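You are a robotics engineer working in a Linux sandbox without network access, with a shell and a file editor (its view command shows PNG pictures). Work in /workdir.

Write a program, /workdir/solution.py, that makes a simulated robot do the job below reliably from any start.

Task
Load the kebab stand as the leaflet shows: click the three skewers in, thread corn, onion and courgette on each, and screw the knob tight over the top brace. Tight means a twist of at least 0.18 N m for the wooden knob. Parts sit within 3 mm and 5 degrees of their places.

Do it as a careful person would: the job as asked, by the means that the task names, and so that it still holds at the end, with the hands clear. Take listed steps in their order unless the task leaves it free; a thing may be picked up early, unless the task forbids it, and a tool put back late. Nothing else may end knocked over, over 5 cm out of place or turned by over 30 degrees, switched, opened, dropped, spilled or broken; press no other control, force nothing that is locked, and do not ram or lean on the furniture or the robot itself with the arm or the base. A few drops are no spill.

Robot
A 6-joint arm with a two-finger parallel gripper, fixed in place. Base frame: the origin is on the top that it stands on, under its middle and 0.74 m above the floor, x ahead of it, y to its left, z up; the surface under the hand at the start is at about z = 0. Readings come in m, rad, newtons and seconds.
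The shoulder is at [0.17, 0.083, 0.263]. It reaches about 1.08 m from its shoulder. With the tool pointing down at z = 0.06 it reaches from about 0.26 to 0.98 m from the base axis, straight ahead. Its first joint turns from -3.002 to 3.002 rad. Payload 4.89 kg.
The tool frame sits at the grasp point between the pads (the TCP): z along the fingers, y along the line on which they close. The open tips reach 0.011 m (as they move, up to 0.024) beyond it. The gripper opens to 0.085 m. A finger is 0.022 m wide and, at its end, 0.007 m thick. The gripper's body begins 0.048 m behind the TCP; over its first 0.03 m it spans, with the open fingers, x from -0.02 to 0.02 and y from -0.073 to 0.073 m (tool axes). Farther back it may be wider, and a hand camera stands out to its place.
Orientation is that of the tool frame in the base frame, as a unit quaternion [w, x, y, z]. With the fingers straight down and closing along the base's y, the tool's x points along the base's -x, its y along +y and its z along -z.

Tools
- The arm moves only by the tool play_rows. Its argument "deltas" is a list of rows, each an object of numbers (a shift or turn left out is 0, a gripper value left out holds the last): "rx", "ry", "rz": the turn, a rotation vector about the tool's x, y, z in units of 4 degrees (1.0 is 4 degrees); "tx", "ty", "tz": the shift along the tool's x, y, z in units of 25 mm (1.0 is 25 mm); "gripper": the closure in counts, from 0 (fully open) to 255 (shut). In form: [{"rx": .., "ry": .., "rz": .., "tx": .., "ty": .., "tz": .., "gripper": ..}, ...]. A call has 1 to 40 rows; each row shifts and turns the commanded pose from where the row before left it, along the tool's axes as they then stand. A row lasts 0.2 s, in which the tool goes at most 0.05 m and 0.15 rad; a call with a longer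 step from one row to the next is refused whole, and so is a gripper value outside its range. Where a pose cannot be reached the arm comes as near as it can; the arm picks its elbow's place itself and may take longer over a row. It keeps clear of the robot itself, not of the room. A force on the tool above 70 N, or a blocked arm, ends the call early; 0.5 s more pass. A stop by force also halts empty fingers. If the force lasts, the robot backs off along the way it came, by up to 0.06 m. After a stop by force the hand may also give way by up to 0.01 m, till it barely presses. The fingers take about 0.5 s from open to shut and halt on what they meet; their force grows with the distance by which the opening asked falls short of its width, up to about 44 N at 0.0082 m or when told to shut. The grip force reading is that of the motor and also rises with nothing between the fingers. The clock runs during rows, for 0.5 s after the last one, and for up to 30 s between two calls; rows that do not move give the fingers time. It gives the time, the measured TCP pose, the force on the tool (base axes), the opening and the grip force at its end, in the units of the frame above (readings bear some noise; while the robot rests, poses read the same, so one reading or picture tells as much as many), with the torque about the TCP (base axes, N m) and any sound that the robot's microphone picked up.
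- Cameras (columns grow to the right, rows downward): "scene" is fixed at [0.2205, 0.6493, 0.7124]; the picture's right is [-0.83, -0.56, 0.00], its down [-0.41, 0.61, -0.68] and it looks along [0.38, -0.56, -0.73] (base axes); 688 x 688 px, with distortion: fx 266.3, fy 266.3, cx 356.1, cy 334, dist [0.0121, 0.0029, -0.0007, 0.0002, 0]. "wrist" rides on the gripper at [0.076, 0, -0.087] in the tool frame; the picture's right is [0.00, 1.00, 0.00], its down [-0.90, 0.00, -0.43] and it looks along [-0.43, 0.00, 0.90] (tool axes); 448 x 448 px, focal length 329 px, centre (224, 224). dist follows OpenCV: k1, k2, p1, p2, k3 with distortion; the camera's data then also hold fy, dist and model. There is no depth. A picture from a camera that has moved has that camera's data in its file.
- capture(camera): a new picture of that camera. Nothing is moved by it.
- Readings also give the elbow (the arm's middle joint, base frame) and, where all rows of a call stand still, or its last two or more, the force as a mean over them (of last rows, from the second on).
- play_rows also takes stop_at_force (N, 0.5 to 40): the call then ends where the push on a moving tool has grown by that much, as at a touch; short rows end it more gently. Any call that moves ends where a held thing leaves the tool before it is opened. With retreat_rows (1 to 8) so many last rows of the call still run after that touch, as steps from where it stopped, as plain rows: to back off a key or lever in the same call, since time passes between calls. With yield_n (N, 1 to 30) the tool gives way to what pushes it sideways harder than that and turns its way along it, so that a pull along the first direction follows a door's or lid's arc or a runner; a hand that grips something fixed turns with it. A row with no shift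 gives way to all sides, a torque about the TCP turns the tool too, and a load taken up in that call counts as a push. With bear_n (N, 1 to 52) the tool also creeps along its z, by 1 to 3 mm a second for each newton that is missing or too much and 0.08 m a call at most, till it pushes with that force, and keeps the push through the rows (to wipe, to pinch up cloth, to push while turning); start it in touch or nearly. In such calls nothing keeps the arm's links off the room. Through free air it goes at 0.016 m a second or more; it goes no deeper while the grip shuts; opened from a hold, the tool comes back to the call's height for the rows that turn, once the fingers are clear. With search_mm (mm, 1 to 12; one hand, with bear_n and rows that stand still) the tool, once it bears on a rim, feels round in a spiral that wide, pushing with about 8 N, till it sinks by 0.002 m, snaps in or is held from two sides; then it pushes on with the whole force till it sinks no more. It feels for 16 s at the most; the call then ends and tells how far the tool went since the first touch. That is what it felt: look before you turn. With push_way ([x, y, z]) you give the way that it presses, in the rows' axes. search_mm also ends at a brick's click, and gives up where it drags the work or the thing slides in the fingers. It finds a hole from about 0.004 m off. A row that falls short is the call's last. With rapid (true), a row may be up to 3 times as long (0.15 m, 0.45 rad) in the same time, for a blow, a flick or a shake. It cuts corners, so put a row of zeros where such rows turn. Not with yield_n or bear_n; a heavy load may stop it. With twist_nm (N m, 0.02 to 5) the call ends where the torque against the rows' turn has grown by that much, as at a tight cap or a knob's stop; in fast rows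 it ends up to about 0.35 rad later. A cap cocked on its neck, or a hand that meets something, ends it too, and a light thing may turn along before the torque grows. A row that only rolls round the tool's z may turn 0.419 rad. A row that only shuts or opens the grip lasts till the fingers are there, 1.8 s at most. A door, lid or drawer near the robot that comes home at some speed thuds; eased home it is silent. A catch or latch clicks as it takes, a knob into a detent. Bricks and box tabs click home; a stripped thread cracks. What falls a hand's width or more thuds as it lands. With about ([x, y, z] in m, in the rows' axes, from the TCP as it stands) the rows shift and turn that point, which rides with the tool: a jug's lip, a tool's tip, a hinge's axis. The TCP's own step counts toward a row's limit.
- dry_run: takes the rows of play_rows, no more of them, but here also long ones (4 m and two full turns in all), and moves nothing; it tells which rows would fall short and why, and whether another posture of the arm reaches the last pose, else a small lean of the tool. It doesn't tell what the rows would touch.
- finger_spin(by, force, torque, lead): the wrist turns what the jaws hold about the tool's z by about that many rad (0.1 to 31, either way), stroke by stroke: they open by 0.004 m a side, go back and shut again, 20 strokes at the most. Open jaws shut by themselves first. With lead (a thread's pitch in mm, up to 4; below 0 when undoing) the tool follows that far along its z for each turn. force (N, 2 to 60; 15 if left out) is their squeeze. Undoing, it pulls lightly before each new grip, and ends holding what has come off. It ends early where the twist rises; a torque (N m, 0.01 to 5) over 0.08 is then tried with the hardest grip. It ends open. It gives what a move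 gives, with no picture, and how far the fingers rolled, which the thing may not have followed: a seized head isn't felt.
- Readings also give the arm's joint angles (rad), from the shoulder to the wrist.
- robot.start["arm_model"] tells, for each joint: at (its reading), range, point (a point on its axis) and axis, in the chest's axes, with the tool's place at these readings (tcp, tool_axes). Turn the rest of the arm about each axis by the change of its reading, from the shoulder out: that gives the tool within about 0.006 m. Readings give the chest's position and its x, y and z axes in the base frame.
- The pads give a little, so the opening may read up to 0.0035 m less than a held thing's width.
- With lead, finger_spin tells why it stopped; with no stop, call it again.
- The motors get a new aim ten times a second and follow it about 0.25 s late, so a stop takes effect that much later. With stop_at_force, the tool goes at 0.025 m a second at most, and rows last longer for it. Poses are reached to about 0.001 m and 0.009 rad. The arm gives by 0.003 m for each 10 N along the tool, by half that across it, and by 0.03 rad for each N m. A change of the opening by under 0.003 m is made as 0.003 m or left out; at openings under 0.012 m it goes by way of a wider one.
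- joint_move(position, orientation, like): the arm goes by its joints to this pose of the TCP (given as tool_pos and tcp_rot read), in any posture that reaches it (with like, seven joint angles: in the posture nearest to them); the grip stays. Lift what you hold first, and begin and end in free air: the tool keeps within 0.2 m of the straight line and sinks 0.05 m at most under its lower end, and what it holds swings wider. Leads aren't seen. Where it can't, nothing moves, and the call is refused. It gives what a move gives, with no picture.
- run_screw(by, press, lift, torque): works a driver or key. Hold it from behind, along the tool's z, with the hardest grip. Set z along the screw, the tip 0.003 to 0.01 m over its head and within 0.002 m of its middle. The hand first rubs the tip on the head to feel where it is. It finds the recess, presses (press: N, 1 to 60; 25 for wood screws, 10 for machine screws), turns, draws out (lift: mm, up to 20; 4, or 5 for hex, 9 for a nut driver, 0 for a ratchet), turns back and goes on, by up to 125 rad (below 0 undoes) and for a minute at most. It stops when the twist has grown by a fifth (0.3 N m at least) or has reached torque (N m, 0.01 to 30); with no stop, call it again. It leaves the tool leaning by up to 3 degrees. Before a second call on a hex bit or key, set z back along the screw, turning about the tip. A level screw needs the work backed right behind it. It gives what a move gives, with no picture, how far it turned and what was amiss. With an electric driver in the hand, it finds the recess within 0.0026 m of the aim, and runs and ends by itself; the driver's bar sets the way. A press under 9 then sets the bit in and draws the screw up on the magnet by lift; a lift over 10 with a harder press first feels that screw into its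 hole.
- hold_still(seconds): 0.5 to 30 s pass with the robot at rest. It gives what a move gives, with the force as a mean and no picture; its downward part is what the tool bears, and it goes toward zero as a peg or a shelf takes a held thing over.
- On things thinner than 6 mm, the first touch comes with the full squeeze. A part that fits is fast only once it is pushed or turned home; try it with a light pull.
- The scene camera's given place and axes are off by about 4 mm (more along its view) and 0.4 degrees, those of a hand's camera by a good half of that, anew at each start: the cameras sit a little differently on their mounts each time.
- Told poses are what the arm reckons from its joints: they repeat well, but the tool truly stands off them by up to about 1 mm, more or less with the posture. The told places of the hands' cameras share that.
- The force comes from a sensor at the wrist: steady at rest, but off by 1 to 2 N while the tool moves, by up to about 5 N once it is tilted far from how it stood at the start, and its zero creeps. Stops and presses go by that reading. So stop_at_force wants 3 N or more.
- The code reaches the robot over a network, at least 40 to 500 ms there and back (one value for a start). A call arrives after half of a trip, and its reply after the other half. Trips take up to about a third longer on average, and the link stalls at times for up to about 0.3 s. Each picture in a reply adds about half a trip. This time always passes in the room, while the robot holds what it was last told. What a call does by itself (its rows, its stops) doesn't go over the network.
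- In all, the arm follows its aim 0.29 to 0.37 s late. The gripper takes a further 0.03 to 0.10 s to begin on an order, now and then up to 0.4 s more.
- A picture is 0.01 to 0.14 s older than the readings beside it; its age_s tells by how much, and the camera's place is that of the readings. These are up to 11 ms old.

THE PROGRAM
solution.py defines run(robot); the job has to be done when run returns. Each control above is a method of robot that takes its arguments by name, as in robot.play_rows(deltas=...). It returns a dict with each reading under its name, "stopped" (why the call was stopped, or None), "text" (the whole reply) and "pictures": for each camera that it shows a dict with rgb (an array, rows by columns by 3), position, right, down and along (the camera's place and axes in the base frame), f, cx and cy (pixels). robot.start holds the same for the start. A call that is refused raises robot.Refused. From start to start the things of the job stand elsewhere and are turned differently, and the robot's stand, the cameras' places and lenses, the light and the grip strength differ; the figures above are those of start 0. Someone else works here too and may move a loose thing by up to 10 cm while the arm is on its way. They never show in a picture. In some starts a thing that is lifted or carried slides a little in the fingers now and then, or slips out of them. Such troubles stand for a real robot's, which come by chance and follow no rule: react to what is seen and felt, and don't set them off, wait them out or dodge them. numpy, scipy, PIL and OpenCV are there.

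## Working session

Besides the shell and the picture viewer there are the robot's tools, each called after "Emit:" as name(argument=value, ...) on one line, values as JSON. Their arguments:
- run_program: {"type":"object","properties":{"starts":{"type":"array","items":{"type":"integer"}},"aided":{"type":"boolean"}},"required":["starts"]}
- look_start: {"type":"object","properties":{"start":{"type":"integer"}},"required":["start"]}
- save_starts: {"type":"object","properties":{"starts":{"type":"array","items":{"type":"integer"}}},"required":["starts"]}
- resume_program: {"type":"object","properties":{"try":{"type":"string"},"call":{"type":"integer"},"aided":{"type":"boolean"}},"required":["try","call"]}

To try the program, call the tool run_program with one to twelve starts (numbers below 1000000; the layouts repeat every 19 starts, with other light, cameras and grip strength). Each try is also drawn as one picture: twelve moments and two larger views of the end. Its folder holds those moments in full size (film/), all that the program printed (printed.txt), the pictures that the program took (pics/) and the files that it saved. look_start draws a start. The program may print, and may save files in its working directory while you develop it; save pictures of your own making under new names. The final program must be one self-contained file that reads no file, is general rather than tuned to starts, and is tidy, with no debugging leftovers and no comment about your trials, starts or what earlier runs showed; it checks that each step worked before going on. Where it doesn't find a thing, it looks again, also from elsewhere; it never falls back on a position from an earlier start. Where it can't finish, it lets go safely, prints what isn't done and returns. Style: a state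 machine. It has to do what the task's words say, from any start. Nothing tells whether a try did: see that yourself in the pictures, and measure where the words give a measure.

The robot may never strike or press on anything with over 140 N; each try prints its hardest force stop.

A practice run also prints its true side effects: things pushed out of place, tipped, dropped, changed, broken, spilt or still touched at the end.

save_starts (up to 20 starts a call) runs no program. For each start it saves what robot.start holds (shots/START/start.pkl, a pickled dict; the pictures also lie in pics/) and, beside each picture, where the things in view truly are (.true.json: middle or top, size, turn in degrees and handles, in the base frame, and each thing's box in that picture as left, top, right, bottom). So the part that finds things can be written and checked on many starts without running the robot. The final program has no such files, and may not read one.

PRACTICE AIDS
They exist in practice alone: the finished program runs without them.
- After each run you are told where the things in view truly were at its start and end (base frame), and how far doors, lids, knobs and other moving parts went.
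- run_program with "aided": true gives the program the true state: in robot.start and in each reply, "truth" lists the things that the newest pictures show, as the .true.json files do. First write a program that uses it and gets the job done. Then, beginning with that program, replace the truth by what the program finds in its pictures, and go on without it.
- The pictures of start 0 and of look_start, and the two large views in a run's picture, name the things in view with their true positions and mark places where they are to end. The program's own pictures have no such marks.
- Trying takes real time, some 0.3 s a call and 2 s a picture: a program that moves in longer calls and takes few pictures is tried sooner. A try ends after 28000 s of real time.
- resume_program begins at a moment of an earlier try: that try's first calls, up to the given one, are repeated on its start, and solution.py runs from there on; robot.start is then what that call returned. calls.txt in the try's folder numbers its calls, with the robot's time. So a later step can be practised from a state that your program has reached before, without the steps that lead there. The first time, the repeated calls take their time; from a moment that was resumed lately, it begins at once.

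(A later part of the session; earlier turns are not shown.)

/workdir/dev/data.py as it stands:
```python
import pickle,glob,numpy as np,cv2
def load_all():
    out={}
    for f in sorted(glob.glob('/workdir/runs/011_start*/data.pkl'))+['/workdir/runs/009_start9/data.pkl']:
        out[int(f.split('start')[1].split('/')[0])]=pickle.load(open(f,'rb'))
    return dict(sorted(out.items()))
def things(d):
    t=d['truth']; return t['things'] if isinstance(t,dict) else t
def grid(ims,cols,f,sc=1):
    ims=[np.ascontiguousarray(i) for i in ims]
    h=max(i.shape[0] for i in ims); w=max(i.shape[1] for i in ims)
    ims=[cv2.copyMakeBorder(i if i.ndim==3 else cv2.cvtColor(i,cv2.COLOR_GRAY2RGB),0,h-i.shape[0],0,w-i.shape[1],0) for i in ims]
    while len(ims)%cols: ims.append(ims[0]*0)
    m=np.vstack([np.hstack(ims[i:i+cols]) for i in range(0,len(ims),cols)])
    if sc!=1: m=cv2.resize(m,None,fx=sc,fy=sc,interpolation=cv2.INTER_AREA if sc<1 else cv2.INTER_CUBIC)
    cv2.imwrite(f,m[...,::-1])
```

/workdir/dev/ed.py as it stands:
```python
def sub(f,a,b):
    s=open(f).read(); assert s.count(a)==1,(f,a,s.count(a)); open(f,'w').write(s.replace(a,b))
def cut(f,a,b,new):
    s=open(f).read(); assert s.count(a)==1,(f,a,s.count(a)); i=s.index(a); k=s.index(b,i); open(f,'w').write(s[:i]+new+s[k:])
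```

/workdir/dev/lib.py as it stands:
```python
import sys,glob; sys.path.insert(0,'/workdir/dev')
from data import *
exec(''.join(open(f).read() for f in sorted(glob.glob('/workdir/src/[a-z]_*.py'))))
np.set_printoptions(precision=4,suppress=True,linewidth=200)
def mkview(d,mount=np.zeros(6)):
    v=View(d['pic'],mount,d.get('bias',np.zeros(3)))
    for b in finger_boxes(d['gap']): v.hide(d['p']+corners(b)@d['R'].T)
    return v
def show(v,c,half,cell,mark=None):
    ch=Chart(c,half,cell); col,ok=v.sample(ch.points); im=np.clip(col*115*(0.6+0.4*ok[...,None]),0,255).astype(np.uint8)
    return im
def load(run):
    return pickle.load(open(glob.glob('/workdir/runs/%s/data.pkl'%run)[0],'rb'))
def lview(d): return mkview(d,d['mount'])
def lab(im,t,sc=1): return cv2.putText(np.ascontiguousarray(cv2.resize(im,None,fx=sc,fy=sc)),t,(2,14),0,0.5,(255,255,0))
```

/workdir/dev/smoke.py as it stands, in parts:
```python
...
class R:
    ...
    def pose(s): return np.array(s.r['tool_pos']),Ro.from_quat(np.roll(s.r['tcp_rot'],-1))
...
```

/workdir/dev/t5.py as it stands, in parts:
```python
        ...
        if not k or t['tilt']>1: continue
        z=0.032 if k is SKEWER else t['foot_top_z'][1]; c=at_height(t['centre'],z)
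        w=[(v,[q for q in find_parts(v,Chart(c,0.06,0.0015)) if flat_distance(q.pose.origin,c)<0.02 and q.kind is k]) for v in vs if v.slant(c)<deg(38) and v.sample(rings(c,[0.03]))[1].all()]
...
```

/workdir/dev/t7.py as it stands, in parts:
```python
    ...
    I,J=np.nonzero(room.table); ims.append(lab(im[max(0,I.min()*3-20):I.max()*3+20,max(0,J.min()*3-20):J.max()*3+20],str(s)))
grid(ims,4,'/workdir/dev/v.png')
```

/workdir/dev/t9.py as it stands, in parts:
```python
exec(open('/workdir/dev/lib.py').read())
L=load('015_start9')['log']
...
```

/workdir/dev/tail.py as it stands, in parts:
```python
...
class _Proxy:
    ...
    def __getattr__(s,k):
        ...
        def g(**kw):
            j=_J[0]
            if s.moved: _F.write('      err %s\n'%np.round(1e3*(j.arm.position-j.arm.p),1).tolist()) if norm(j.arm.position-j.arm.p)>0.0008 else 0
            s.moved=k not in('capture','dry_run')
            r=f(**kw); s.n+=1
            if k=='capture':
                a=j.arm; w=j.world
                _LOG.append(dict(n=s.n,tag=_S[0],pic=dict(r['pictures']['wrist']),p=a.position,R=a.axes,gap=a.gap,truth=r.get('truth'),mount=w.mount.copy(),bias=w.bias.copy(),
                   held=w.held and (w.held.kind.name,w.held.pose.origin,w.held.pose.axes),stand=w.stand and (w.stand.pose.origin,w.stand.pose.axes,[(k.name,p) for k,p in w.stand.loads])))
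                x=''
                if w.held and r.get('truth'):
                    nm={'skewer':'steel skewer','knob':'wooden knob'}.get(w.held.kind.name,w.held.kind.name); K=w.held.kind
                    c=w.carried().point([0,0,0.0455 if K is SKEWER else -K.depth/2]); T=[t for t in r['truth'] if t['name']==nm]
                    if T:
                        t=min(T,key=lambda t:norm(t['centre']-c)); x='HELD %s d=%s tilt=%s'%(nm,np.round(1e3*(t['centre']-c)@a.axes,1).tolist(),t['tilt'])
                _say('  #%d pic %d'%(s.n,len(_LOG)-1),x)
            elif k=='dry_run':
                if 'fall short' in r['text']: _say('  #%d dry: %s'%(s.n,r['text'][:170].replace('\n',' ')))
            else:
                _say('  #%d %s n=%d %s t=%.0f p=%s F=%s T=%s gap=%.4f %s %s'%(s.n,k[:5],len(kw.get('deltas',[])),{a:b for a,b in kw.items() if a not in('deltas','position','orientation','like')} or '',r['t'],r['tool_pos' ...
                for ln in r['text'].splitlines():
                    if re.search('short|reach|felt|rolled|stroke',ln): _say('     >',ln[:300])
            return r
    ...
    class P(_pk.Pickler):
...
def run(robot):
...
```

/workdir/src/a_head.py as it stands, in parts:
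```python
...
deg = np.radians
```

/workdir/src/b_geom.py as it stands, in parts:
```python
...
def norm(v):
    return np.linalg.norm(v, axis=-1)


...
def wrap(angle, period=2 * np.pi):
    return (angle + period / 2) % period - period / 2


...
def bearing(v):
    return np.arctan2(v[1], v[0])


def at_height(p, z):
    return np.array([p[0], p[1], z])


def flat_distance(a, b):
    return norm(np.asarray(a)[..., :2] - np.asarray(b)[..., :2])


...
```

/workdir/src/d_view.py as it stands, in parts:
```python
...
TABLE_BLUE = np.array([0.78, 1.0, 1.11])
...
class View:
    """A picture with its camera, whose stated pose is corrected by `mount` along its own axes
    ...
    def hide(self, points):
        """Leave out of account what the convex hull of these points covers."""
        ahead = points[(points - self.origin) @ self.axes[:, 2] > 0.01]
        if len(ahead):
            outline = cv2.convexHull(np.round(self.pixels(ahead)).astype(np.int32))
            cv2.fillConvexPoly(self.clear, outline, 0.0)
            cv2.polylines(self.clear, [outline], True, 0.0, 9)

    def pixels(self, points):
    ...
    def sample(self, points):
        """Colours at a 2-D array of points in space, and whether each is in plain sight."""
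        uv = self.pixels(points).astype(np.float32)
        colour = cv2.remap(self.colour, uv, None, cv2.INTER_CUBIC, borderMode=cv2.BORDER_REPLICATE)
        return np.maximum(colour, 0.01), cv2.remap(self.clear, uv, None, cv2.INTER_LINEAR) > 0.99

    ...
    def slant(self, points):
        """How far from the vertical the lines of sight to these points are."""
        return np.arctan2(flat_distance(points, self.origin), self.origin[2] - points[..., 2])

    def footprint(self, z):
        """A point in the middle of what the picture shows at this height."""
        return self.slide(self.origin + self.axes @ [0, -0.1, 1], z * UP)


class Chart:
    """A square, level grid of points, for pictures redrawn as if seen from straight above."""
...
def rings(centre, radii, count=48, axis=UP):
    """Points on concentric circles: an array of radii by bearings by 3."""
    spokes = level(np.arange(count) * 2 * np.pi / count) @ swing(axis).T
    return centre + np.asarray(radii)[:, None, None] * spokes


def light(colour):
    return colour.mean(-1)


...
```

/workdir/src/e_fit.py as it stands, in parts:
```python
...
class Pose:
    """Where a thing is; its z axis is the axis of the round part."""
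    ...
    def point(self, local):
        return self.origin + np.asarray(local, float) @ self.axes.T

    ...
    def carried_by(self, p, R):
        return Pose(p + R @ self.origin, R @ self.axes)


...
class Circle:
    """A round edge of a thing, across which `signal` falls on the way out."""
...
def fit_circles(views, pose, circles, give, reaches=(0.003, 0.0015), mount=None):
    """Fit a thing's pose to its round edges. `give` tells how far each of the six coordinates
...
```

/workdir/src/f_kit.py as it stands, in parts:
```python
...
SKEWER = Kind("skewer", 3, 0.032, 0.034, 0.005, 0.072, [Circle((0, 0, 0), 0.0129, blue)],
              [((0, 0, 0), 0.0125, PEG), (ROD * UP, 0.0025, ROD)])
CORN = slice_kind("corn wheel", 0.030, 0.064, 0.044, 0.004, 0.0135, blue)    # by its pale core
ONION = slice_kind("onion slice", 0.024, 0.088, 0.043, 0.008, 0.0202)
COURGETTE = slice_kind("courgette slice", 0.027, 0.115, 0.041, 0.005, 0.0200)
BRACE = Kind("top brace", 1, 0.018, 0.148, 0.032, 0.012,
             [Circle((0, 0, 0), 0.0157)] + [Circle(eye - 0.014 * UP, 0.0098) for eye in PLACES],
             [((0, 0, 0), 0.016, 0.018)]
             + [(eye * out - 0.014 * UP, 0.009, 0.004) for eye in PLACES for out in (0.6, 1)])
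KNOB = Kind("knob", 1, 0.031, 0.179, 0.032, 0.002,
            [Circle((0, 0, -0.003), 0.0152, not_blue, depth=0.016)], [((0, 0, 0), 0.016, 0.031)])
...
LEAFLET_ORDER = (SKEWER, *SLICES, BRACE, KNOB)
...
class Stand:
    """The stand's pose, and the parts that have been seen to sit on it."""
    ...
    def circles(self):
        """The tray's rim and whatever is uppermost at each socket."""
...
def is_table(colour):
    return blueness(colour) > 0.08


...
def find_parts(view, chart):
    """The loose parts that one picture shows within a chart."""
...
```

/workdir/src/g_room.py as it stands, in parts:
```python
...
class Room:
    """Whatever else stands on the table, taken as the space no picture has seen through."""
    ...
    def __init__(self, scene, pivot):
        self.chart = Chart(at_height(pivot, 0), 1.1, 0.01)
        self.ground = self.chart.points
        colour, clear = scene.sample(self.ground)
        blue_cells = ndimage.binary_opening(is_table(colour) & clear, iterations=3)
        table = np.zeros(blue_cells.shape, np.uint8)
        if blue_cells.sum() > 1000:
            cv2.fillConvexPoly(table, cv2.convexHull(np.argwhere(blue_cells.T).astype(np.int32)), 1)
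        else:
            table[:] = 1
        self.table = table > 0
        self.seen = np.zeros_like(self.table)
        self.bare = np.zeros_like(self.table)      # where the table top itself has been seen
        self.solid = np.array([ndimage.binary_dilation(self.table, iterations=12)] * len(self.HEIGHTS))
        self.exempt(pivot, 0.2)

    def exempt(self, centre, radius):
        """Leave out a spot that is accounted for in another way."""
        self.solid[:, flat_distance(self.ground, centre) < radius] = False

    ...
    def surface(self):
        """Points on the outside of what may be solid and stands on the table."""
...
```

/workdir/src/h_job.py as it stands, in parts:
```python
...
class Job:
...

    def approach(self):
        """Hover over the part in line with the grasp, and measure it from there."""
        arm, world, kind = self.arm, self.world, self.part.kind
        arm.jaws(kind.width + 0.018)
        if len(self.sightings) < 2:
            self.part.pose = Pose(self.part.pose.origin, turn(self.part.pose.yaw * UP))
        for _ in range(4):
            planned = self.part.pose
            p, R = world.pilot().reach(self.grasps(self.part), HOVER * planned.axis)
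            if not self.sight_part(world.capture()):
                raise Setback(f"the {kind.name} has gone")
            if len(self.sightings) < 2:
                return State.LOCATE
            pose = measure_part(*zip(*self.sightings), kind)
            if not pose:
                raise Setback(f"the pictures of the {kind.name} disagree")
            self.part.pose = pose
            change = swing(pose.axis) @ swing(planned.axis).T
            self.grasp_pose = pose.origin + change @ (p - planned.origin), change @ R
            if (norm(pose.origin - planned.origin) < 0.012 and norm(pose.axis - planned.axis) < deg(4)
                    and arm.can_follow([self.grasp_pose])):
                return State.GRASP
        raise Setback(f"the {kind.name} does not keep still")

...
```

```bash
cd /workdir; for s in 0 1 2 3; do f=runs/023_start$s/log.txt; echo "== $s dry=$(grep -c 'dry:' $f) err=$(grep -c ' err ' $f)"; grep -E "twists|SETBACK|END|rolled" $f | cut -c1-200; done; grep -h confirm runs/023_start0/log.txt; grep -h HELD runs/023_start[0-3]/log.txt | awk '{$1="";$2="";$3="";$4="";print}' | awk 'NR%2==1' | cut -c4-60 | column -c 200
```

```text
== 0 dry=28 err=85
     > fingers rolled: 18.326
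     > fingers rolled: 15.708
     > fingers rolled: 0.175
twists [0.   0.04 0.03 0.09 0.11 0.14 0.19 0.15 0.18 0.23 0.18 0.24 0.21 0.2
END cpu=30 mount [-0.0009  0.0002 -0.0044  0.0011 -0.0007  0.0001] [-0.001  -0.0003  0.    ]
== 1 dry=536 err=45
     > fingers rolled: 18.5
     > fingers rolled: 15.708
     > fingers rolled: 0.175
twists [0.   0.07 0.1  0.12 0.15 0.17 0.23 0.33 0.33]
END cpu=36 mount [-0.0003 -0.0004  0.      0.0003 -0.0024 -0.0005] [-0.0014  0.0004  0.    ]
== 2 dry=4 err=77
     > fingers rolled: 18.326
     > fingers rolled: 15.708
     > fingers rolled: 0.471
twists [0.   0.04 0.08 0.09 0.11 0.14 0.14 0.2  0.25 0.29 0.22 0.27 0.22 0.19
END cpu=41 mount [ 0.0021 -0.0015 -0.0026  0.0052 -0.0004 -0.0003] [-0.0006 -0.0014  0.    ]
== 3 dry=458 err=91
     > fingers rolled: 18.326
     > fingers rolled: 15.708
     > fingers rolled: 0.14
twists [0.   0.07 0.09 0.12 0.15 0.18 0.23 0.3  0.31 0.19 0.31 0.3  0.24 0.24
END cpu=35 mount [ 0.0007 -0.001  -0.0043  0.0016  0.0016  0.0008] [-0.0006 -0.0014  0.    ]
confirm [1. 0. 0. 0.] [-0.0007 -0.0007  0.    ]
confirm [1. 0. 0. 0.] [ 0.0007 -0.0007  0.    ]
confirm [0.93 0.69 0.62 0.  ] [-0.      0.0009  0.    ]
confirm [0.95 0.31 0.   0.  ] [-0.0007 -0.0009  0.    ]
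confirm [0.89 0.16 0.34 0.  ] [ 0.001  -0.0006  0.    ]
confirm [0.86 0.   0.   0.  ] [0.0002 0.0013 0.    ]
confirm [0.86 0.   0.   0.  ] [-0.0007 -0.0009  0.    ]
confirm [0.84 0.41 0.   0.  ] [ 0.0011 -0.0011  0.    ]
confirm [0.84 0.25 0.47 0.  ] [0.0001 0.0007 0.    ]
confirm [0.91 0.   0.28 0.41] [-0.0014 -0.0007  0.    ]
confirm [0.82 0.03 0.   0.22] [ 0.0006 -0.0004  0.    ]
confirm [0.95 0.   0.28 0.  ] [-0.      0.0011  0.    ]
confirm [0.76 0.78 0.87 0.22] [ 0.0003 -0.0007  0.    ]
confirm [0.8  0.34 0.8  0.8 ] [-0.     -0.0001  0.    ]bash: column: command not found
```

```bash
cd /workdir && grep -h 'dry:' runs/023_start1/log.txt | cut -c1-150 | sed 's/[0-9]\+/N/g' | sort | uniq -c | sort -rn | head -5; grep -B1 ' err ' runs/023_start1/log.txt | grep -v '^--' | paste - - | awk '{print $2,$3,$4,$(NF-2),$(NF-1),$NF}' | head -40 | column -c 200; awk '/^[A-Z]/{s=$1" "$3" "$4} /dry:/{c[s]++} END{for(k in c)print k,c[k]}' runs/023_start1/log.txt
```

```text
     50   #N dry: would fall short: row N, N, N, N, N, N, N, N, N (row N: the arm would meet the robot's body; short by N.N m and N.N rad; no clear pos
     50   #N dry: would fall short: row N, N, N, N, N, N (row N: the arm would meet the robot's body; short by N.N m and N.N rad; no clear posture reach
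     34   #N dry: would fall short: row N, N, N, N, N, N, N, N, N, N, N, N, N (row N: the arm would meet the robot's body; short by N.N m and N.N 
     34   #N dry: would fall short: row N, N, N, N, N, N, N, N, N, N, N (row N: the arm would meet the robot's body; short by N.N m and N.N rad; no c
     33   #N dry: would fall short: row N, N, N, N, N, N, N, N, N, N, N (row N: the arm would meet the robot's body; short by N.N m and N.N rad; no 
SURVEY None  536bash: column: command not found
```

```bash
cd /workdir && grep -h HELD runs/023_start[0-3]/log.txt | sed 's/.*HELD //; s/ slice//; s/ wheel//; s/steel //; s/ tilt=/ t/; s/d=//;s/, /,/g' | awk 'NR%2==1' | tr '\n' ';'; echo; grep -B1 ' err ' runs/023_start1/log.txt | grep -v '^--' | paste - - | awk '{printf "%s %s %s %s%s%s; ", $1,$2,$3,$(NF-2),$(NF-1),$NF}'; echo; grep -v dry: runs/023_start1/log.txt | head -40 | cut -c1-90 | grep -E "play|SUR|CAL"; awk '/^[A-Z]/{s=$1" "$3" "$4} /dry:/{c[s]++} END{for(k in c)print k,c[k]}' runs/023_start3/log.txt
```

```text
skewer [-0.2,-0.4,-0.4] t0;skewer [0.2,0.0,-0.2] t0;skewer [-0.3,0.8,-3.3] t18;corn [-0.4,0.6,0.8] t0;corn [0.0,-0.1,-0.2] t0;corn [-0.4,0.4,-0.3] t0;onion [-0.1,-0.7,-0.5] t0;onion [-0.6,0.6,-0.3] t0;onion [-0.8,0.0,-0.0] t0;courgette [-0.1,0.2,0.4] t0;courgette [-0.1,-0.2,-0.3] t0;courgette [-1.1,0.3,0.4] t6;top brace [3.7,12.1,0.2] t0;wooden knob [0.3,0.2,-0.8] t0;skewer [-0.6,-0.0,-0.5] t0;skewer [0.7,0.4,-0.1] t0;skewer [0.1,-0.4,0.6] t0;corn [0.2,0.4,0.3] t0;corn [0.3,-0.0,-0.1] t0;corn [0.3,0.0,0.1] t6;onion [0.1,-0.2,-0.3] t0;onion [0.1,0.0,0.6] t0;onion [0.8,0.8,-0.2] t0;courgette [-0.2,-0.7,2.4] t1;courgette [0.4,0.1,0.8] t0;courgette [-0.3,-0.5,-0.0] t0;top brace [-11.7,-7.8,0.9] t6;wooden knob [-0.9,0.1,-0.7] t0;skewer [-0.3,-0.3,0.1] t0;skewer [0.9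,0.1,-0.2] t0;skewer [-0.0,0.6,0.5] t0;corn [0.7,-0.7,0.3] t0;corn [-1.2,-0.4,0.7] t0;corn [1.3,0.1,-0.3] t6;onion [-0.1,-0.5,0.1] t0;onion [-1.0,0.7,2.8] t18;onion [-0.8,0.0,0.1] t18;courgette [0.9,-0.4,0.2] t0;courgette [1.3,-0.4,3.7] t0;courgette [0.7,0.1,0.3] t6;top brace [-4.2,12.6,1.1] t0;wooden knob [0.1,0.5,-0.1] t0;skewer [0.3,-0.3,0.1] t0;skewer [-0.6,-0.2,0.1] t0;skewer [-0.2,0.2,-0.1] t0;corn [-0.1,0.0,-0.2] t0;corn [0.2,0.3,5.7] t0;corn [-0.4,-0.0,-0.5] t0;onion [-0.7,0.8,0.0] t0;onion [0.2,0.5,-0.6] t0;onion [-0.0,0.3,-0.5] t12;courgette [0.2,0.3,-0.2] t0;courgette [0.1,-0.0,-0.8] t0;courgette [0.1,0.3,-0.2] t0;top brace [-1.5,12.5,-0.1] t0;wooden knob [-1.2,0.0,-0.2] t0;
#10 play_ n=13 [0.5,0.7,-0.1]; #567 play_ n=20 [0.2,0.6,-1.3]; #588 play_ n=6 [1.2,-0.4,13.8]; #589 play_ n=2 [1.1,-0.3,-0.2]; #590 play_ n=1 [1.1,-0.3,-0.0]; #609 play_ n=14 [-0.2,-0.7,0.4]; #617 play_ n=6 [0.3,-0.8,14.1]; #618 play_ n=2 [0.1,-0.8,0.1]; #622 play_ n=5 [0.1,-0.5,-0.6]; #643 play_ n=4 [0.3,-0.8,0.1]; #646 play_ n=6 [0.8,0.2,13.9]; #667 play_ n=30 [-0.6,0.5,0.3]; #670 play_ n=4 [0.5,0.8,-0.1]; #679 play_ n=4 [-0.2,0.3,1.0]; #730 play_ n=4 [-1.1,0.1,-0.2]; #740 play_ n=12 [-0.5,0.1,-0.6]; #742 play_ n=1 [-0.4,0.1,-0.7]; #744 play_ n=5 [-0.3,-0.4,-0.8]; #758 play_ n=19 [0.0,0.2,1.1]; #760 play_ n=1 [0.0,0.2,1.1]; VERIFY cpu=26 ('onion [-0.1,0.4,1.1]; #763 play_ n=5 [0.6,-0.0,0.6]; #766 play_ n=26 [-0.1,0.3,1.1]; #768 play_ n=1 [0.0,0.2,1.2]; #770 play_ n=5 [-0.1,0.1,1.3]; #784 play_ n=19 [-0.3,-0.2,0.9]; #786 play_ n=1 [-0.3,-0.2,0.9]; VERIFY cpu=27 ('onion [-0.6,-0.0,1.0]; #789 play_ n=5 [-0.4,-0.6,0.9]; #792 play_ n=10 [-0.4,0.2,1.0]; #794 play_ n=1 [-0.4,0.1,1.1]; #810 play_ n=19 [0.5,-0.1,0.9]; #812 play_ n=1 [0.5,-0.2,1.0]; VERIFY cpu=29 ('onion [0.1,-0.1,1.4]; #815 play_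 n=5 [0.0,0.6,0.6]; #818 play_ n=12 [-0.9,-0.0,0.6]; #820 play_ n=1 [-0.9,-0.1,0.6]; #822 play_ n=5 [-0.1,-0.4,1.1]; #836 play_ n=16 [0.2,0.3,1.5]; #844 play_ n=26 [-0.2,0.3,1.0]; #860 play_ n=4 [-0.2,0.9,-0.2]; VERIFY cpu=33 ('courgette [-0.2,0.1,0.8]; #901 play_ n=5 [0.2,0.6,0.6]; #922 play_ n=14 [0.0,-0.1,3.0]; #924 play_ n=1 [0.0,-0.1,2.9]; 
SURVEY cpu=0 None
  #1 play_ n=3  t=1 p=[0.3124, -0.4016, 0.3699] F=[0.2, -0.4, -0.1] T=[0.03, 0.01, -0.02] 
  #4 play_ n=9  t=5 p=[0.2807, -0.3533, 0.3696] F=[0.7, -0.7, -0.5] T=[0.1, 0.09, 0.01] ga
  #7 play_ n=11  t=9 p=[0.3849, -0.0255, 0.37] F=[-0.1, -0.3, -0.2] T=[0.05, -0.03, 0.0] g
  #10 play_ n=13  t=14 p=[0.8158, -0.074, 0.3699] F=[0.1, -0.2, 0.0] T=[0.02, 0.01, -0.01]
  #13 play_ n=11  t=18 p=[0.7149, -0.4495, 0.3695] F=[0.2, -0.2, 0.2] T=[0.02, 0.04, 0.0] 
  #26 play_ n=27  t=28 p=[-0.1151, -0.6801, 0.3508] F=[0.4, 0.7, -0.2] T=[-0.08, 0.04, -0.
CALIBRATE cpu=14 None
  #555 play_ n=27  t=137 p=[0.6626, -0.2742, 0.3701] F=[0.4, 0.1, -0.1] T=[-0.01, 0.04, 0.
  #558 play_ n=20  t=142 p=[0.6442, -0.2917, 0.2149] F=[0.3, 0.3, 0.2] T=[-0.04, 0.03, 0.0
  #561 play_ n=16  t=147 p=[0.6885, -0.287, 0.2149] F=[0.2, -0.1, -0.1] T=[-0.01, 0.02, -0
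  #564 play_ n=16  t=151 p=[0.6639, -0.2472, 0.2145] F=[0.6, 0.1, -0.2] T=[0.0, 0.07, 0.0]
  #567 play_ n=20  t=157 p=[0.8804, -0.3418, 0.1987] F=[0.5, 0.1, -0.1] T=[-0.03, 0.06, 0.
  #569 play_ n=1  t=159 p=[0.8802, -0.342, 0.1994] F=[0.4, 0.2, 0.0] T=[-0.04, 0.05, -0.01
  #571 play_ n=3  t=161 p=[0.8077, -0.335, 0.1692] F=[0.4, 0.0, 0.3] T=[0.0, 0.07, 0.02] g
  #575 play_ n=1  t=164 p=[0.8077, -0.3349, 0.1644] F=[0.4, 0.2, 0.3] T=[-0.02, 0.05, 0.0]
  #576 play_ n=12 {'stop_at_force': 8} t=167 p=[0.8076, -0.3352, 0.1038] F=[0.2, 0.2, -0.1
  #577 play_ n=1  t=168 p=[0.8077, -0.3352, 0.1041] F=[0.5, 0.2, 0.2] T=[-0.04, 0.04, 0.02
  #578 play_ n=4  t=170 p=[0.8073, -0.3349, 0.1438] F=[0.3, 0.0, -1.0] T=[-0.01, 0.03, -0.
APPROACH ('onion slice', 4
SURVEY None  454
```

```bash
cd /workdir && cat > dev/ev.py <<'E'
exec(open('/workdir/dev/lib.py').read())
import time,os
NM={'steel skewer':SKEWER,'corn wheel':CORN,'onion slice':ONION,'courgette slice':COURGETTE,'top brace':BRACE,'wooden knob':KNOB}
def mkstand(d):
    if not d['stand']: return None
    s=Stand(Pose(*d['stand'][:2])); K={k.name:k for k in LEAFLET_ORDER}; s.loads=[(K[n],p) for n,p in d['stand'][2]]; return s
def one(run):
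    FP=[];FN=[];ok=0
    L=pickle.load(open(run+'/data.pkl','rb'))['log']; s=run.split('/')[-1].replace('_start','/')
    for i,d in enumerate(L):
        if d['tag'] not in('survey','locate','approach') or not d['truth']: continue
        v=lview(d); st=mkstand(d)
        if st and st.loads: v.hide(st.surface())
        found=find_parts(v,Chart(v.footprint(0.027),0.33 if d['p'][2]>0.25 else 0.2,0.0015))
        T=[(NM[t['name']],at_height(t['centre'],0.03),t) for t in d['truth'] if t['name'] in NM and t['foot_top_z'][0]<0.015 and not(st and flat_distance(t['centre'],st.pose.origin)<0.06)]
        for p in found:
            if not [c for k,c,t in T if k is p.kind and flat_distance(c,p.pose.origin)<(0.03 if k is BRACE else 0.015)]: FP.append((p.kind.name,s,i,show(v,p.pose.origin,0.05,0.001)))
            else: ok+=1
        for k,c,t in T:
            if v.sample(rings(c,[0.001,0.07 if k is BRACE else 0.024]))[1].all() and v.slant(c)<deg(42) and not any(p.kind is k and flat_distance(c,p.pose.origin)<0.03 for p in found):
                FN.append((k.name,s,i,show(v,c,0.05,0.001)))
    return FP,FN,ok
if __name__=='__main__':
    import multiprocessing as mp
    runs=[r for a in sys.argv[1:] for r in sorted(glob.glob('/workdir/runs/'+a))]
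    R=mp.Pool(2).map(one,runs); FP=sum((r[0] for r in R),[]); FN=sum((r[1] for r in R),[])
    print('ok',sum(r[2] for r in R),'FP',len(FP),'FN',len(FN))
    def lb(im,t): return cv2.putText(np.ascontiguousarray(cv2.resize(im,None,fx=1.3,fy=1.3)),t,(2,12),0,0.38,(255,255,0))
    if FP+FN: grid([lb(x[3],'+%s %s:%d'%(x[0][:4],x[1],x[2])) for x in FP[:24]]+[lb(x[3],'-%s %s:%d'%(x[0][:4],x[1],x[2])) for x in FN[:48]],12,'/workdir/dev/v.png')
E
python3 dev/ev.py '023*' '017*'; grep -h confirm runs/023*/log.txt | tr -d '[]' | awk '{print $2, sqrt($6^2+$7^2)}' | sort -n | awk 'NR<4{print} {if($2>m)m=$2} END{print "max shift",m}'
```

```text
ok 450 FP 0 FN 2
0.63 0.000412311
0.66 0.000781025
0.69 0.000728011
max shift 0.00228035
```

View /workdir/dev/v.png

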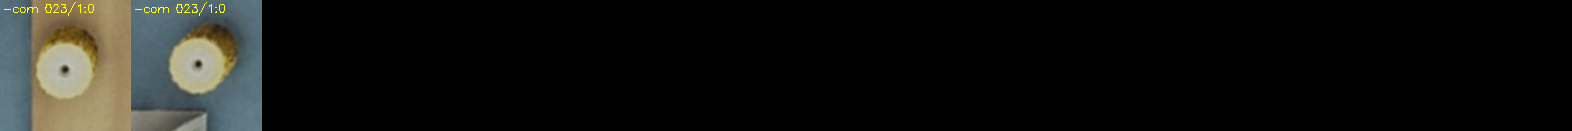

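```bash
cd /workdir && cat > dev/t9.py <<'E'
exec(open('/workdir/dev/lib.py').read())
R=[]
for run in sorted(glob.glob('runs/023*')+glob.glob('runs/017*')):
    L=pickle.load(open(run+'/data.pkl','rb'))['log']
    for i,d in enumerate(L):
        if d['tag'] not in('survey','locate','approach'): continue
        v=lview(d)
        for t in d['truth']:
            if t['name']=='corn wheel' and t['foot_top_z'][0]<0.015 and t['tilt']<2:
                c=at_height(t['centre'],t['foot_top_z'][1])
                if not(v.sample(rings(c,[0.024]))[1].all() and v.slant(c)<deg(42)): continue
                f=[fit_circles([v],Pose(c),[C],[.003,.003,0,0,0,0],(0.0035,0.0012)) for C in(CORN.circles[0],Circle((0,0,0),0.0212,green,0.0007))]
                R.append([norm(c-v.origin),f[0].support[0],f[1].support[0],f[0].radii[0]*1e3,f[1].radii[0]*1e3,norm(f[0].pose.origin-f[1].pose.origin)*1e3,np.degrees(v.slant(c))])
R=np.array(R)
for lo,hi in((0,.2),(.2,.35),(.35,1)):
    m=(R[:,0]>lo)&(R[:,0]<hi); print(lo,m.sum()); print(np.percentile(R[m],[0,10,50,90,100],axis=0).round(2))
E
python3 dev/t9.py
```

```text
0 19
[[ 0.17  0.98  0.88 13.52 20.55  0.27 21.76]
 [ 0.17  1.    0.89 13.54 20.68  0.32 25.49]
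 [ 0.17  1.    0.92 13.57 20.82  0.42 26.77]
 [ 0.18  1.    0.95 13.64 21.12  0.51 33.01]
 [ 0.18  1.    0.95 13.67 21.15  0.53 33.64]]
0.2 25
[[ 0.25  0.98  0.72 13.44 20.63  0.19 11.67]
 [ 0.25  1.    0.77 13.5  20.82  0.39 11.91]
 [ 0.26  1.    0.86 13.54 21.23  0.67 19.12]
 [ 0.29  1.    0.95 13.61 22.03  1.45 29.44]
 [ 0.33  1.    0.98 13.66 22.3   1.78 38.8 ]]
0.35 29
[[ 0.42  0.03  0.75 13.14 20.67  0.08  1.59]
 [ 0.43  0.36  0.88 13.26 20.88  0.18  8.33]
 [ 0.46  0.69  0.95 13.45 21.2   0.6  24.7 ]
 [ 0.55  1.    1.   14.55 21.62  5.29 39.18]
 [ 0.57  1.    1.   15.07 22.3   8.15 41.48]]
```

```bash
cd /workdir && grep 'dry:' runs/023_start1/log.txt | sed -n '1p;20p;100p;300p' | cut -c1-260; cat > dev/t9.py <<'E'
exec(open('/workdir/dev/lib.py').read())
ims=[]
for s in (0,1,2,3):
    D=load('023_start%d'%s); im=np.zeros(D['table'].shape+(3,),np.uint8); im[...,2]=D['table']*160; im[...,1]=D['seen']*110
    def px(p): return (int((p[1])/0.01+110),int((p[0]-0.06)/0.01+110))
    for d in D['log']:
        if d['tag']=='survey': cv2.circle(im,px(d['p']),2,(255,255,0),-1)
    for t in D['log'][0]['truth']: pass
    for p in D['room']: im[px(p)[::-1]]=(255,0,0) if p[2]>0.1 else im[px(p)[::-1]]
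    cv2.circle(im,px([0,0]),3,(255,255,255),-1); ims.append(im)
grid(ims,4,'dev/v.png',1.7)
E
python3 dev/t9.py
```

```text
  #15 dry: would fall short: row 24, 25 (row 24: the arm would meet the robot's body; short by 0.029 m and 0.052 rad; no clear posture reaches the last pose from here; it does with 
  #37 dry: would fall short: row 3, 4, 5, 6, 7, 8, 9, 10, 11, 12 (row 3: the arm would meet the robot's body; short by 0.02 m and 0.0 rad; no clear posture reaches the last pose fro
  #117 dry: would fall short: row 3, 4, 5, 6, 7, 8, 9, 10, 11 (row 3: the arm would meet the robot's body; short by 0.021 m and 0.017 rad; no clear posture reaches the last pose from
  #317 dry: would fall short: row 4, 5, 6, 7, 8, 9, 10, 11, 12, 13, 14, 15, 16, 17 (row 4: the arm would meet the robot's body; short by 0.018 m and 0.017 rad; no clear posture reach
```

View /workdir/dev/v.png

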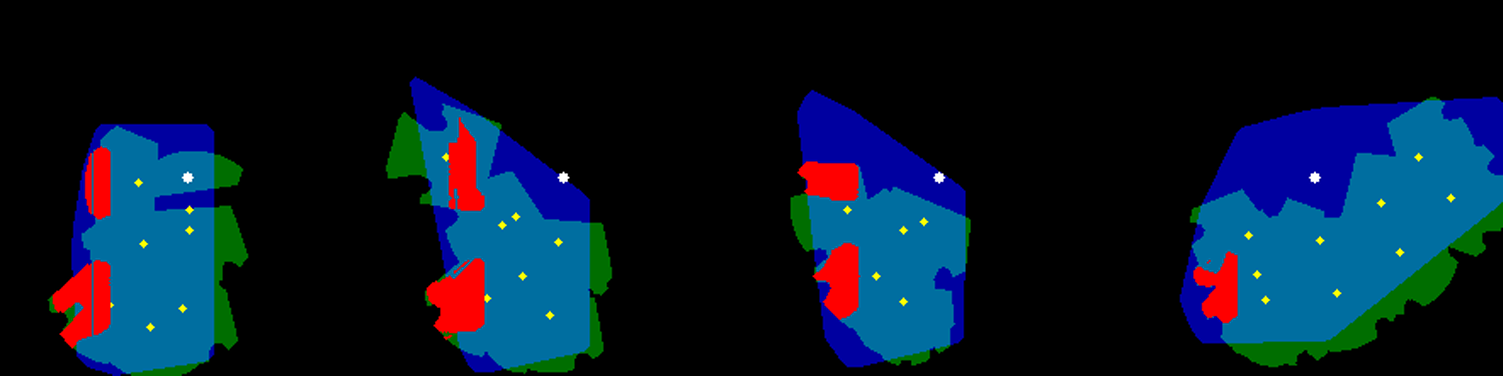

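```bash
cd /workdir && cat > dev/t9.py <<'E'
exec(open('/workdir/dev/lib.py').read())
import json
ims=[]
for s in (1,2,3,6,12,16):
    S=pickle.load(open('shots/%d/start.pkl'%s,'rb')); v=View(S['pictures']['scene']); im=S['pictures']['scene']['rgb'].copy()
    m=is_table(cv2.GaussianBlur(v.colour,(0,0),1.5)+.01).astype(np.uint8)
    cv2.drawContours(im,cv2.findContours(cv2.morphologyEx(m,cv2.MORPH_OPEN,np.ones((5,5))),1,1)[0],-1,(255,0,0),1)
    ims.append(lab(im,str(s)))
grid(ims,3,'dev/v.png',0.7)
E
python3 dev/t9.py
```

```text
(no output)
```

View /workdir/dev/v.png

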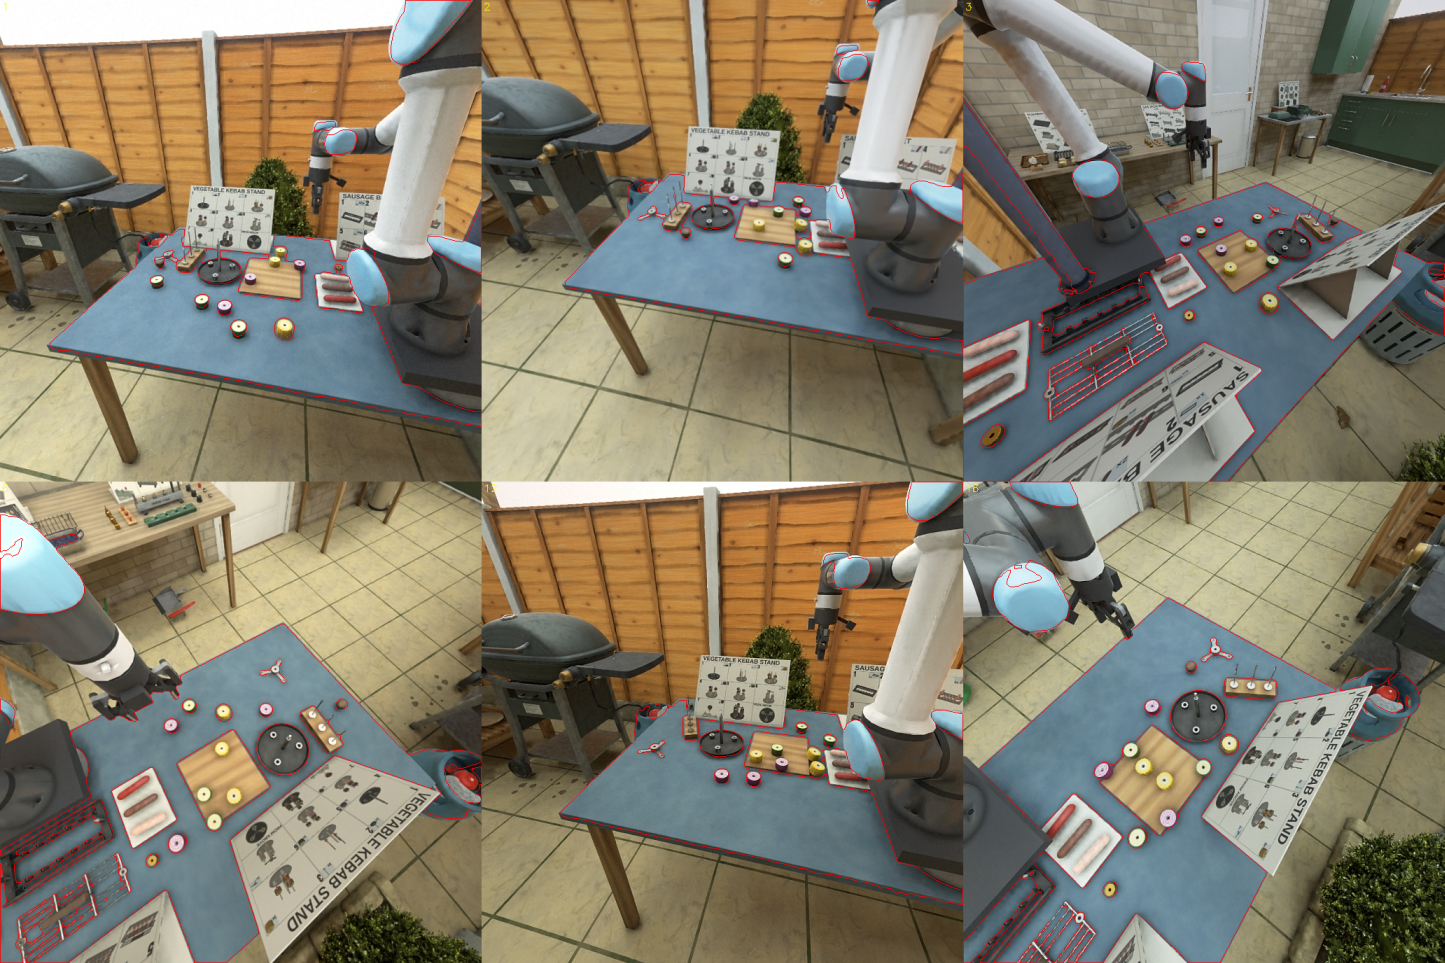

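```bash
cd /workdir && cat > dev/t9.py <<'E'
exec(open('/workdir/dev/ev.py').read().split('if __name__')[0])
import json
for s in range(19):
    T={}
    for f in glob.glob('shots/%d/pics/*scene.true.json'%s)+glob.glob('shots/%d/*scene.true.json'%s):
        t=json.load(open(f)); T=t['things'] if isinstance(t,dict) else t
    S=pickle.load(open('shots/%d/start.pkl'%s,'rb'))
    st=[t['centre'] for t in T if t['name']=='kebab stand']; P=np.array([t['centre'] for t in T if t['name'] in NM])
    b0=bearing(np.array(S['tool_pos'])-[.06,0,0]); b=np.degrees(wrap(np.arctan2(P[:,1],P[:,0]-.06)-b0))
    print(s,len(P),st and flat_distance(P,st[0]).max().round(2),flat_distance(P,S['tool_pos']).max().round(2),b.min().round(),b.max().round(),flat_distance(P,[.06,0]).min().round(2),np.degrees(b0).round(),end=' | ')
print()
for i,d in enumerate(load('023_start3')['log'][:10]):
    v=lview(d); f=find_parts(v,Chart(v.footprint(0.027),0.33,0.0015)); print(i,d['tag'],d['p'],[p.kind.name[:4]+'%.2f'%p.pose.origin[0] for p in f])
E
python3 dev/t9.py
```

```text
0 14 0.44 0.51 -12.0 32.0 0.39 -37.0 | 1 14 0.37 0.62 7.0 59.0 0.33 -58.0 | 2 14 0.39 0.76 12.0 63.0 0.26 -76.0 | 3 14 0.42 0.62 -65.0 -16.0 0.24 7.0 | 4 14 0.53 0.45 -51.0 -1.0 0.38 -12.0 | 5 14 0.4 0.54 -55.0 -2.0 0.39 0.0 | 6 14 0.42 0.55 -40.0 15.0 0.4 80.0 | 7 14 0.42 0.63 -8.0 50.0 0.3 -60.0 | 8 14 0.39 0.65 -1.0 54.0 0.3 -57.0 | 9 14 0.36 0.39 -38.0 19.0 0.26 -25.0 | 10 14 0.39 0.45 -27.0 35.0 0.23 -42.0 | 11 14 0.38 0.46 -49.0 10.0 0.27 -15.0 | 12 14 0.42 0.61 -7.0 51.0 0.29 -61.0 | 13 14 0.38 0.59 -54.0 -0.0 0.35 -5.0 | 14 14 0.46 0.52 -74.0 -15.0 0.27 102.0 | 15 14 0.37 0.81 11.0 70.0 0.25 -79.0 | 16 14 0.37 0.49 -57.0 -9.0 0.32 -4.0 | 17 14 0.4 0.54 -54.0 -4.0 0.37 -2.0 | 18 14 0.42 0.66 -80.0 -13.0 0.32 7.0 | 
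0 survey [0.3754 0.0342 0.3698] ['cour0.36', 'onio0.46', 'onio0.28', 'onio0.37']
1 survey [0.1554 0.3937 0.356 ] []
2 survey [-0.1159  0.6169  0.3696] []
3 survey [0.1251 0.8049 0.3695] []
4 survey [0.4464 0.5058 0.3699] []
5 survey [0.6854 0.1379 0.3699] []
6 survey [ 0.7278 -0.2888  0.3703] ['top 0.76', 'skew0.80', 'skew0.79', 'skew0.82', 'knob0.91']
7 survey [ 0.3458 -0.3855  0.3701] ['corn0.34', 'cour0.48', 'corn0.48', 'corn0.36', 'onio0.37']
8 calibrate [ 0.6262 -0.3376  0.3702] ['top 0.76', 'cour0.49', 'cour0.63', 'skew0.80', 'skew0.79', 'skew0.82', 'knob0.90']
9 calibrate [ 0.6055 -0.3531  0.2153] ['corn0.47', 'cour0.48']
```

```bash
cd /workdir && python3 - <<'E'
exec(open('dev/ed.py').read())
cut('src/g_room.py','        colour, clear = scene.sample(self.ground)','        self.seen =','''        self.table = self.table_top(scene)
''')
sub('src/g_room.py','''    def exempt(self''','''    def table_top(self, scene):
        """The hull of the largest patch that has the table's colour in the scene picture."""
        colour, clear = scene.sample(self.ground)
        colour = cv2.blur(colour, (3, 3))
        tint = norm(colour / light(colour)[..., None] - TABLE_BLUE / light(TABLE_BLUE))
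        patches, _ = ndimage.label(ndimage.binary_opening((tint < 0.1) & (light(colour) < 1.4) & clear))
        sizes = np.bincount(patches[patches > 0], minlength=1)
        if sizes.max() < 1000:
            return np.ones_like(clear)
        hull = cv2.convexHull(np.argwhere(patches.T == sizes.argmax()).astype(np.int32))
        return ndimage.binary_dilation(cv2.fillConvexPoly(np.zeros(clear.shape, np.uint8), hull, 1),
                                       iterations=4)

    def exempt(self''')
E
cat > dev/t9.py <<'E'
exec(open('/workdir/dev/ev.py').read().split('if __name__')[0])
import json
ims=[]
for s in range(19):
    for f in glob.glob('shots/%d/pics/*scene.true.json'%s)+glob.glob('shots/%d/*scene.true.json'%s):
        t=json.load(open(f)); T=t['things'] if isinstance(t,dict) else t
    S=pickle.load(open('shots/%d/start.pkl'%s,'rb')); v=View(S['pictures']['scene']); r=Room(v,np.array([.06,0,.263]))
    im=np.ascontiguousarray(np.clip(v.sample(r.ground)[0]*110*(0.4+0.6*r.table[...,None]),0,255).astype(np.uint8))
    cv2.drawContours(im,cv2.findContours(r.table.astype(np.uint8),1,1)[0],-1,(255,255,0),1)
    for t in T:
        if t['name'] in NM: p=t['centre']; cv2.circle(im,(int(p[1]/0.01+110),int((p[0]-0.06)/0.01+110)),1,(255,0,0),-1)
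    ims.append(lab(im[30:],str(s)))
grid(ims,7,'dev/v.png',1)
E
python3 dev/t9.py
```

```text
(no output)
```

View /workdir/dev/v.png

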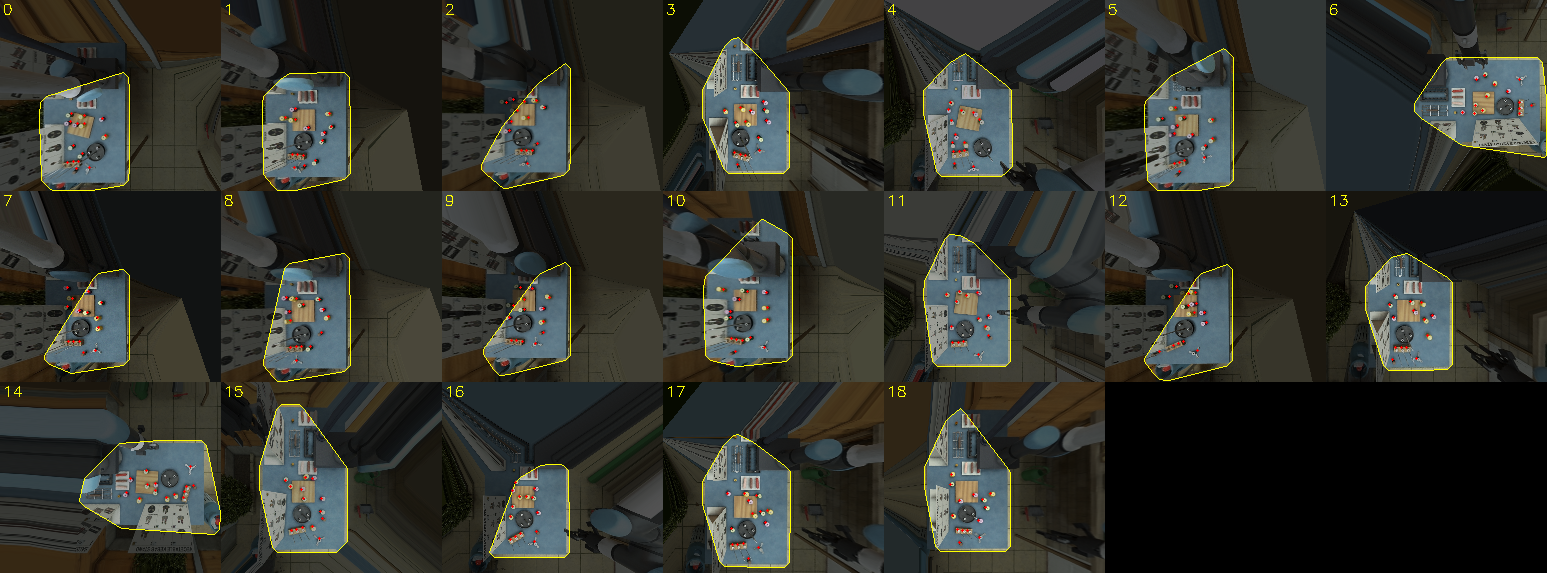

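```bash
cd /workdir && python3 - <<'E'
exec(open('dev/ed.py').read())
cut('src/g_room.py','    def table_top(self','    def exempt(self','''    def table_top(self, scene):
        """The hull of the largest group of patches in the table's colour in the scene picture."""
        colour, clear = scene.sample(self.ground)
        colour = cv2.blur(colour, (3, 3))
        tint = norm(colour / light(colour)[..., None] - TABLE_BLUE / light(TABLE_BLUE))
        patches = ndimage.binary_opening((tint < 0.12) & (light(colour) < 1.4) & clear)
        groups = ndimage.label(ndimage.binary_dilation(patches, iterations=9))[0] * patches
        sizes = np.bincount(groups[patches], minlength=1)
        if sizes.max() < 1000:
            return np.ones_like(clear)
        hull = cv2.convexHull(np.argwhere(groups.T == sizes.argmax()).astype(np.int32))
        return ndimage.binary_dilation(cv2.fillConvexPoly(np.zeros(clear.shape, np.uint8), hull, 1),
                                       iterations=4)

''')
E
python3 dev/t9.py
```

```text
(no output)
```

View /workdir/dev/v.png

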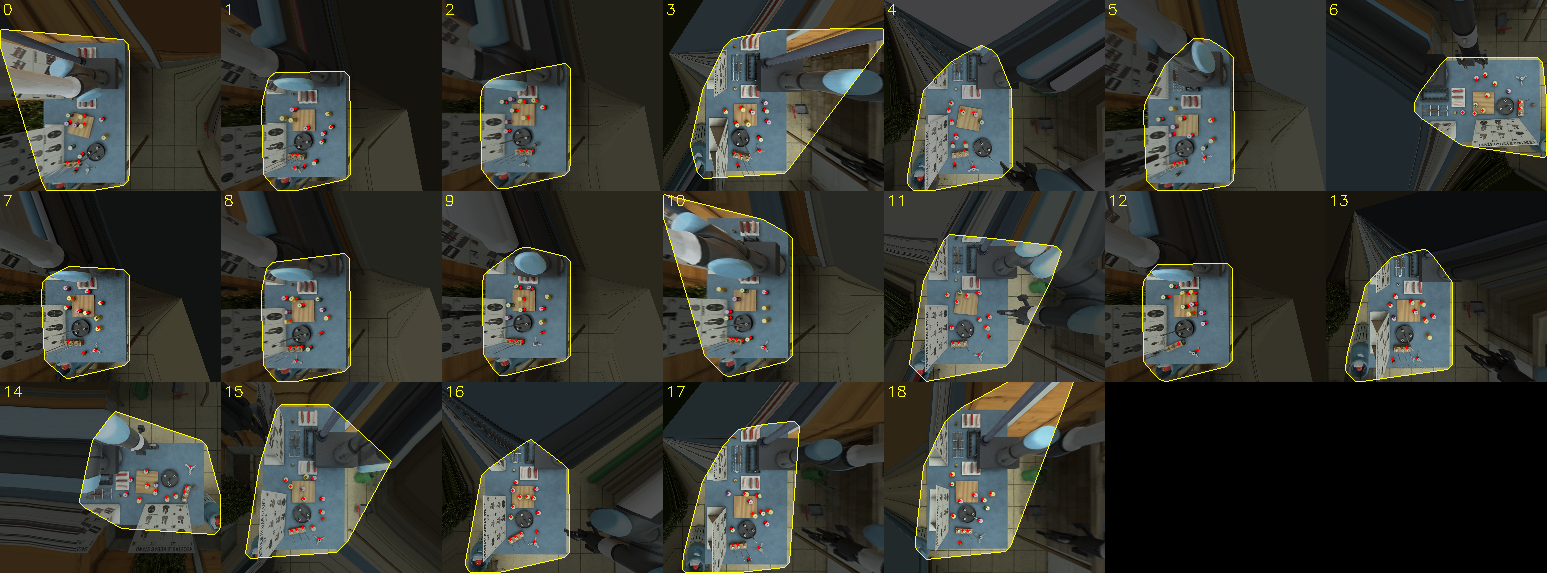

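```bash
cd /workdir && cat > dev/t9.py <<'E'
exec(open('/workdir/dev/ev.py').read().split('if __name__')[0])
K={k.name:k for k in LEAFLET_ORDER}
ims=[]
for run in ('023_start0','023_start1','023_start2','023_start3'):
    L=load(run)['log']; seen=[]
    for i,d in enumerate(L):
        if d['tag']=='carry' and d['held']:
            k=K[d['held'][0]]; seen.append(k)
            if seen.count(k) not in ((1,3) if k is SKEWER else (2,) if k.count==3 else (1,)): continue
            v=lview(d); pose=Pose(*d['held'][1:]).carried_by(d['p'],d['R']); im=d['pic']['rgb'].copy()
            for c in k.circles:
                for u in v.pixels(rings(pose.point(c.centre),[c.radius],16,pose.axis)[0]): cv2.circle(im,tuple(np.round(u).astype(int)),1,(255,0,0),-1)
            ims.append(lab(im[170:420,114:334],'%s %d'%(run[-1],i)))
grid(ims,7,'dev/v.png',1)
E
python3 dev/t9.py
```

```text
(no output)
```

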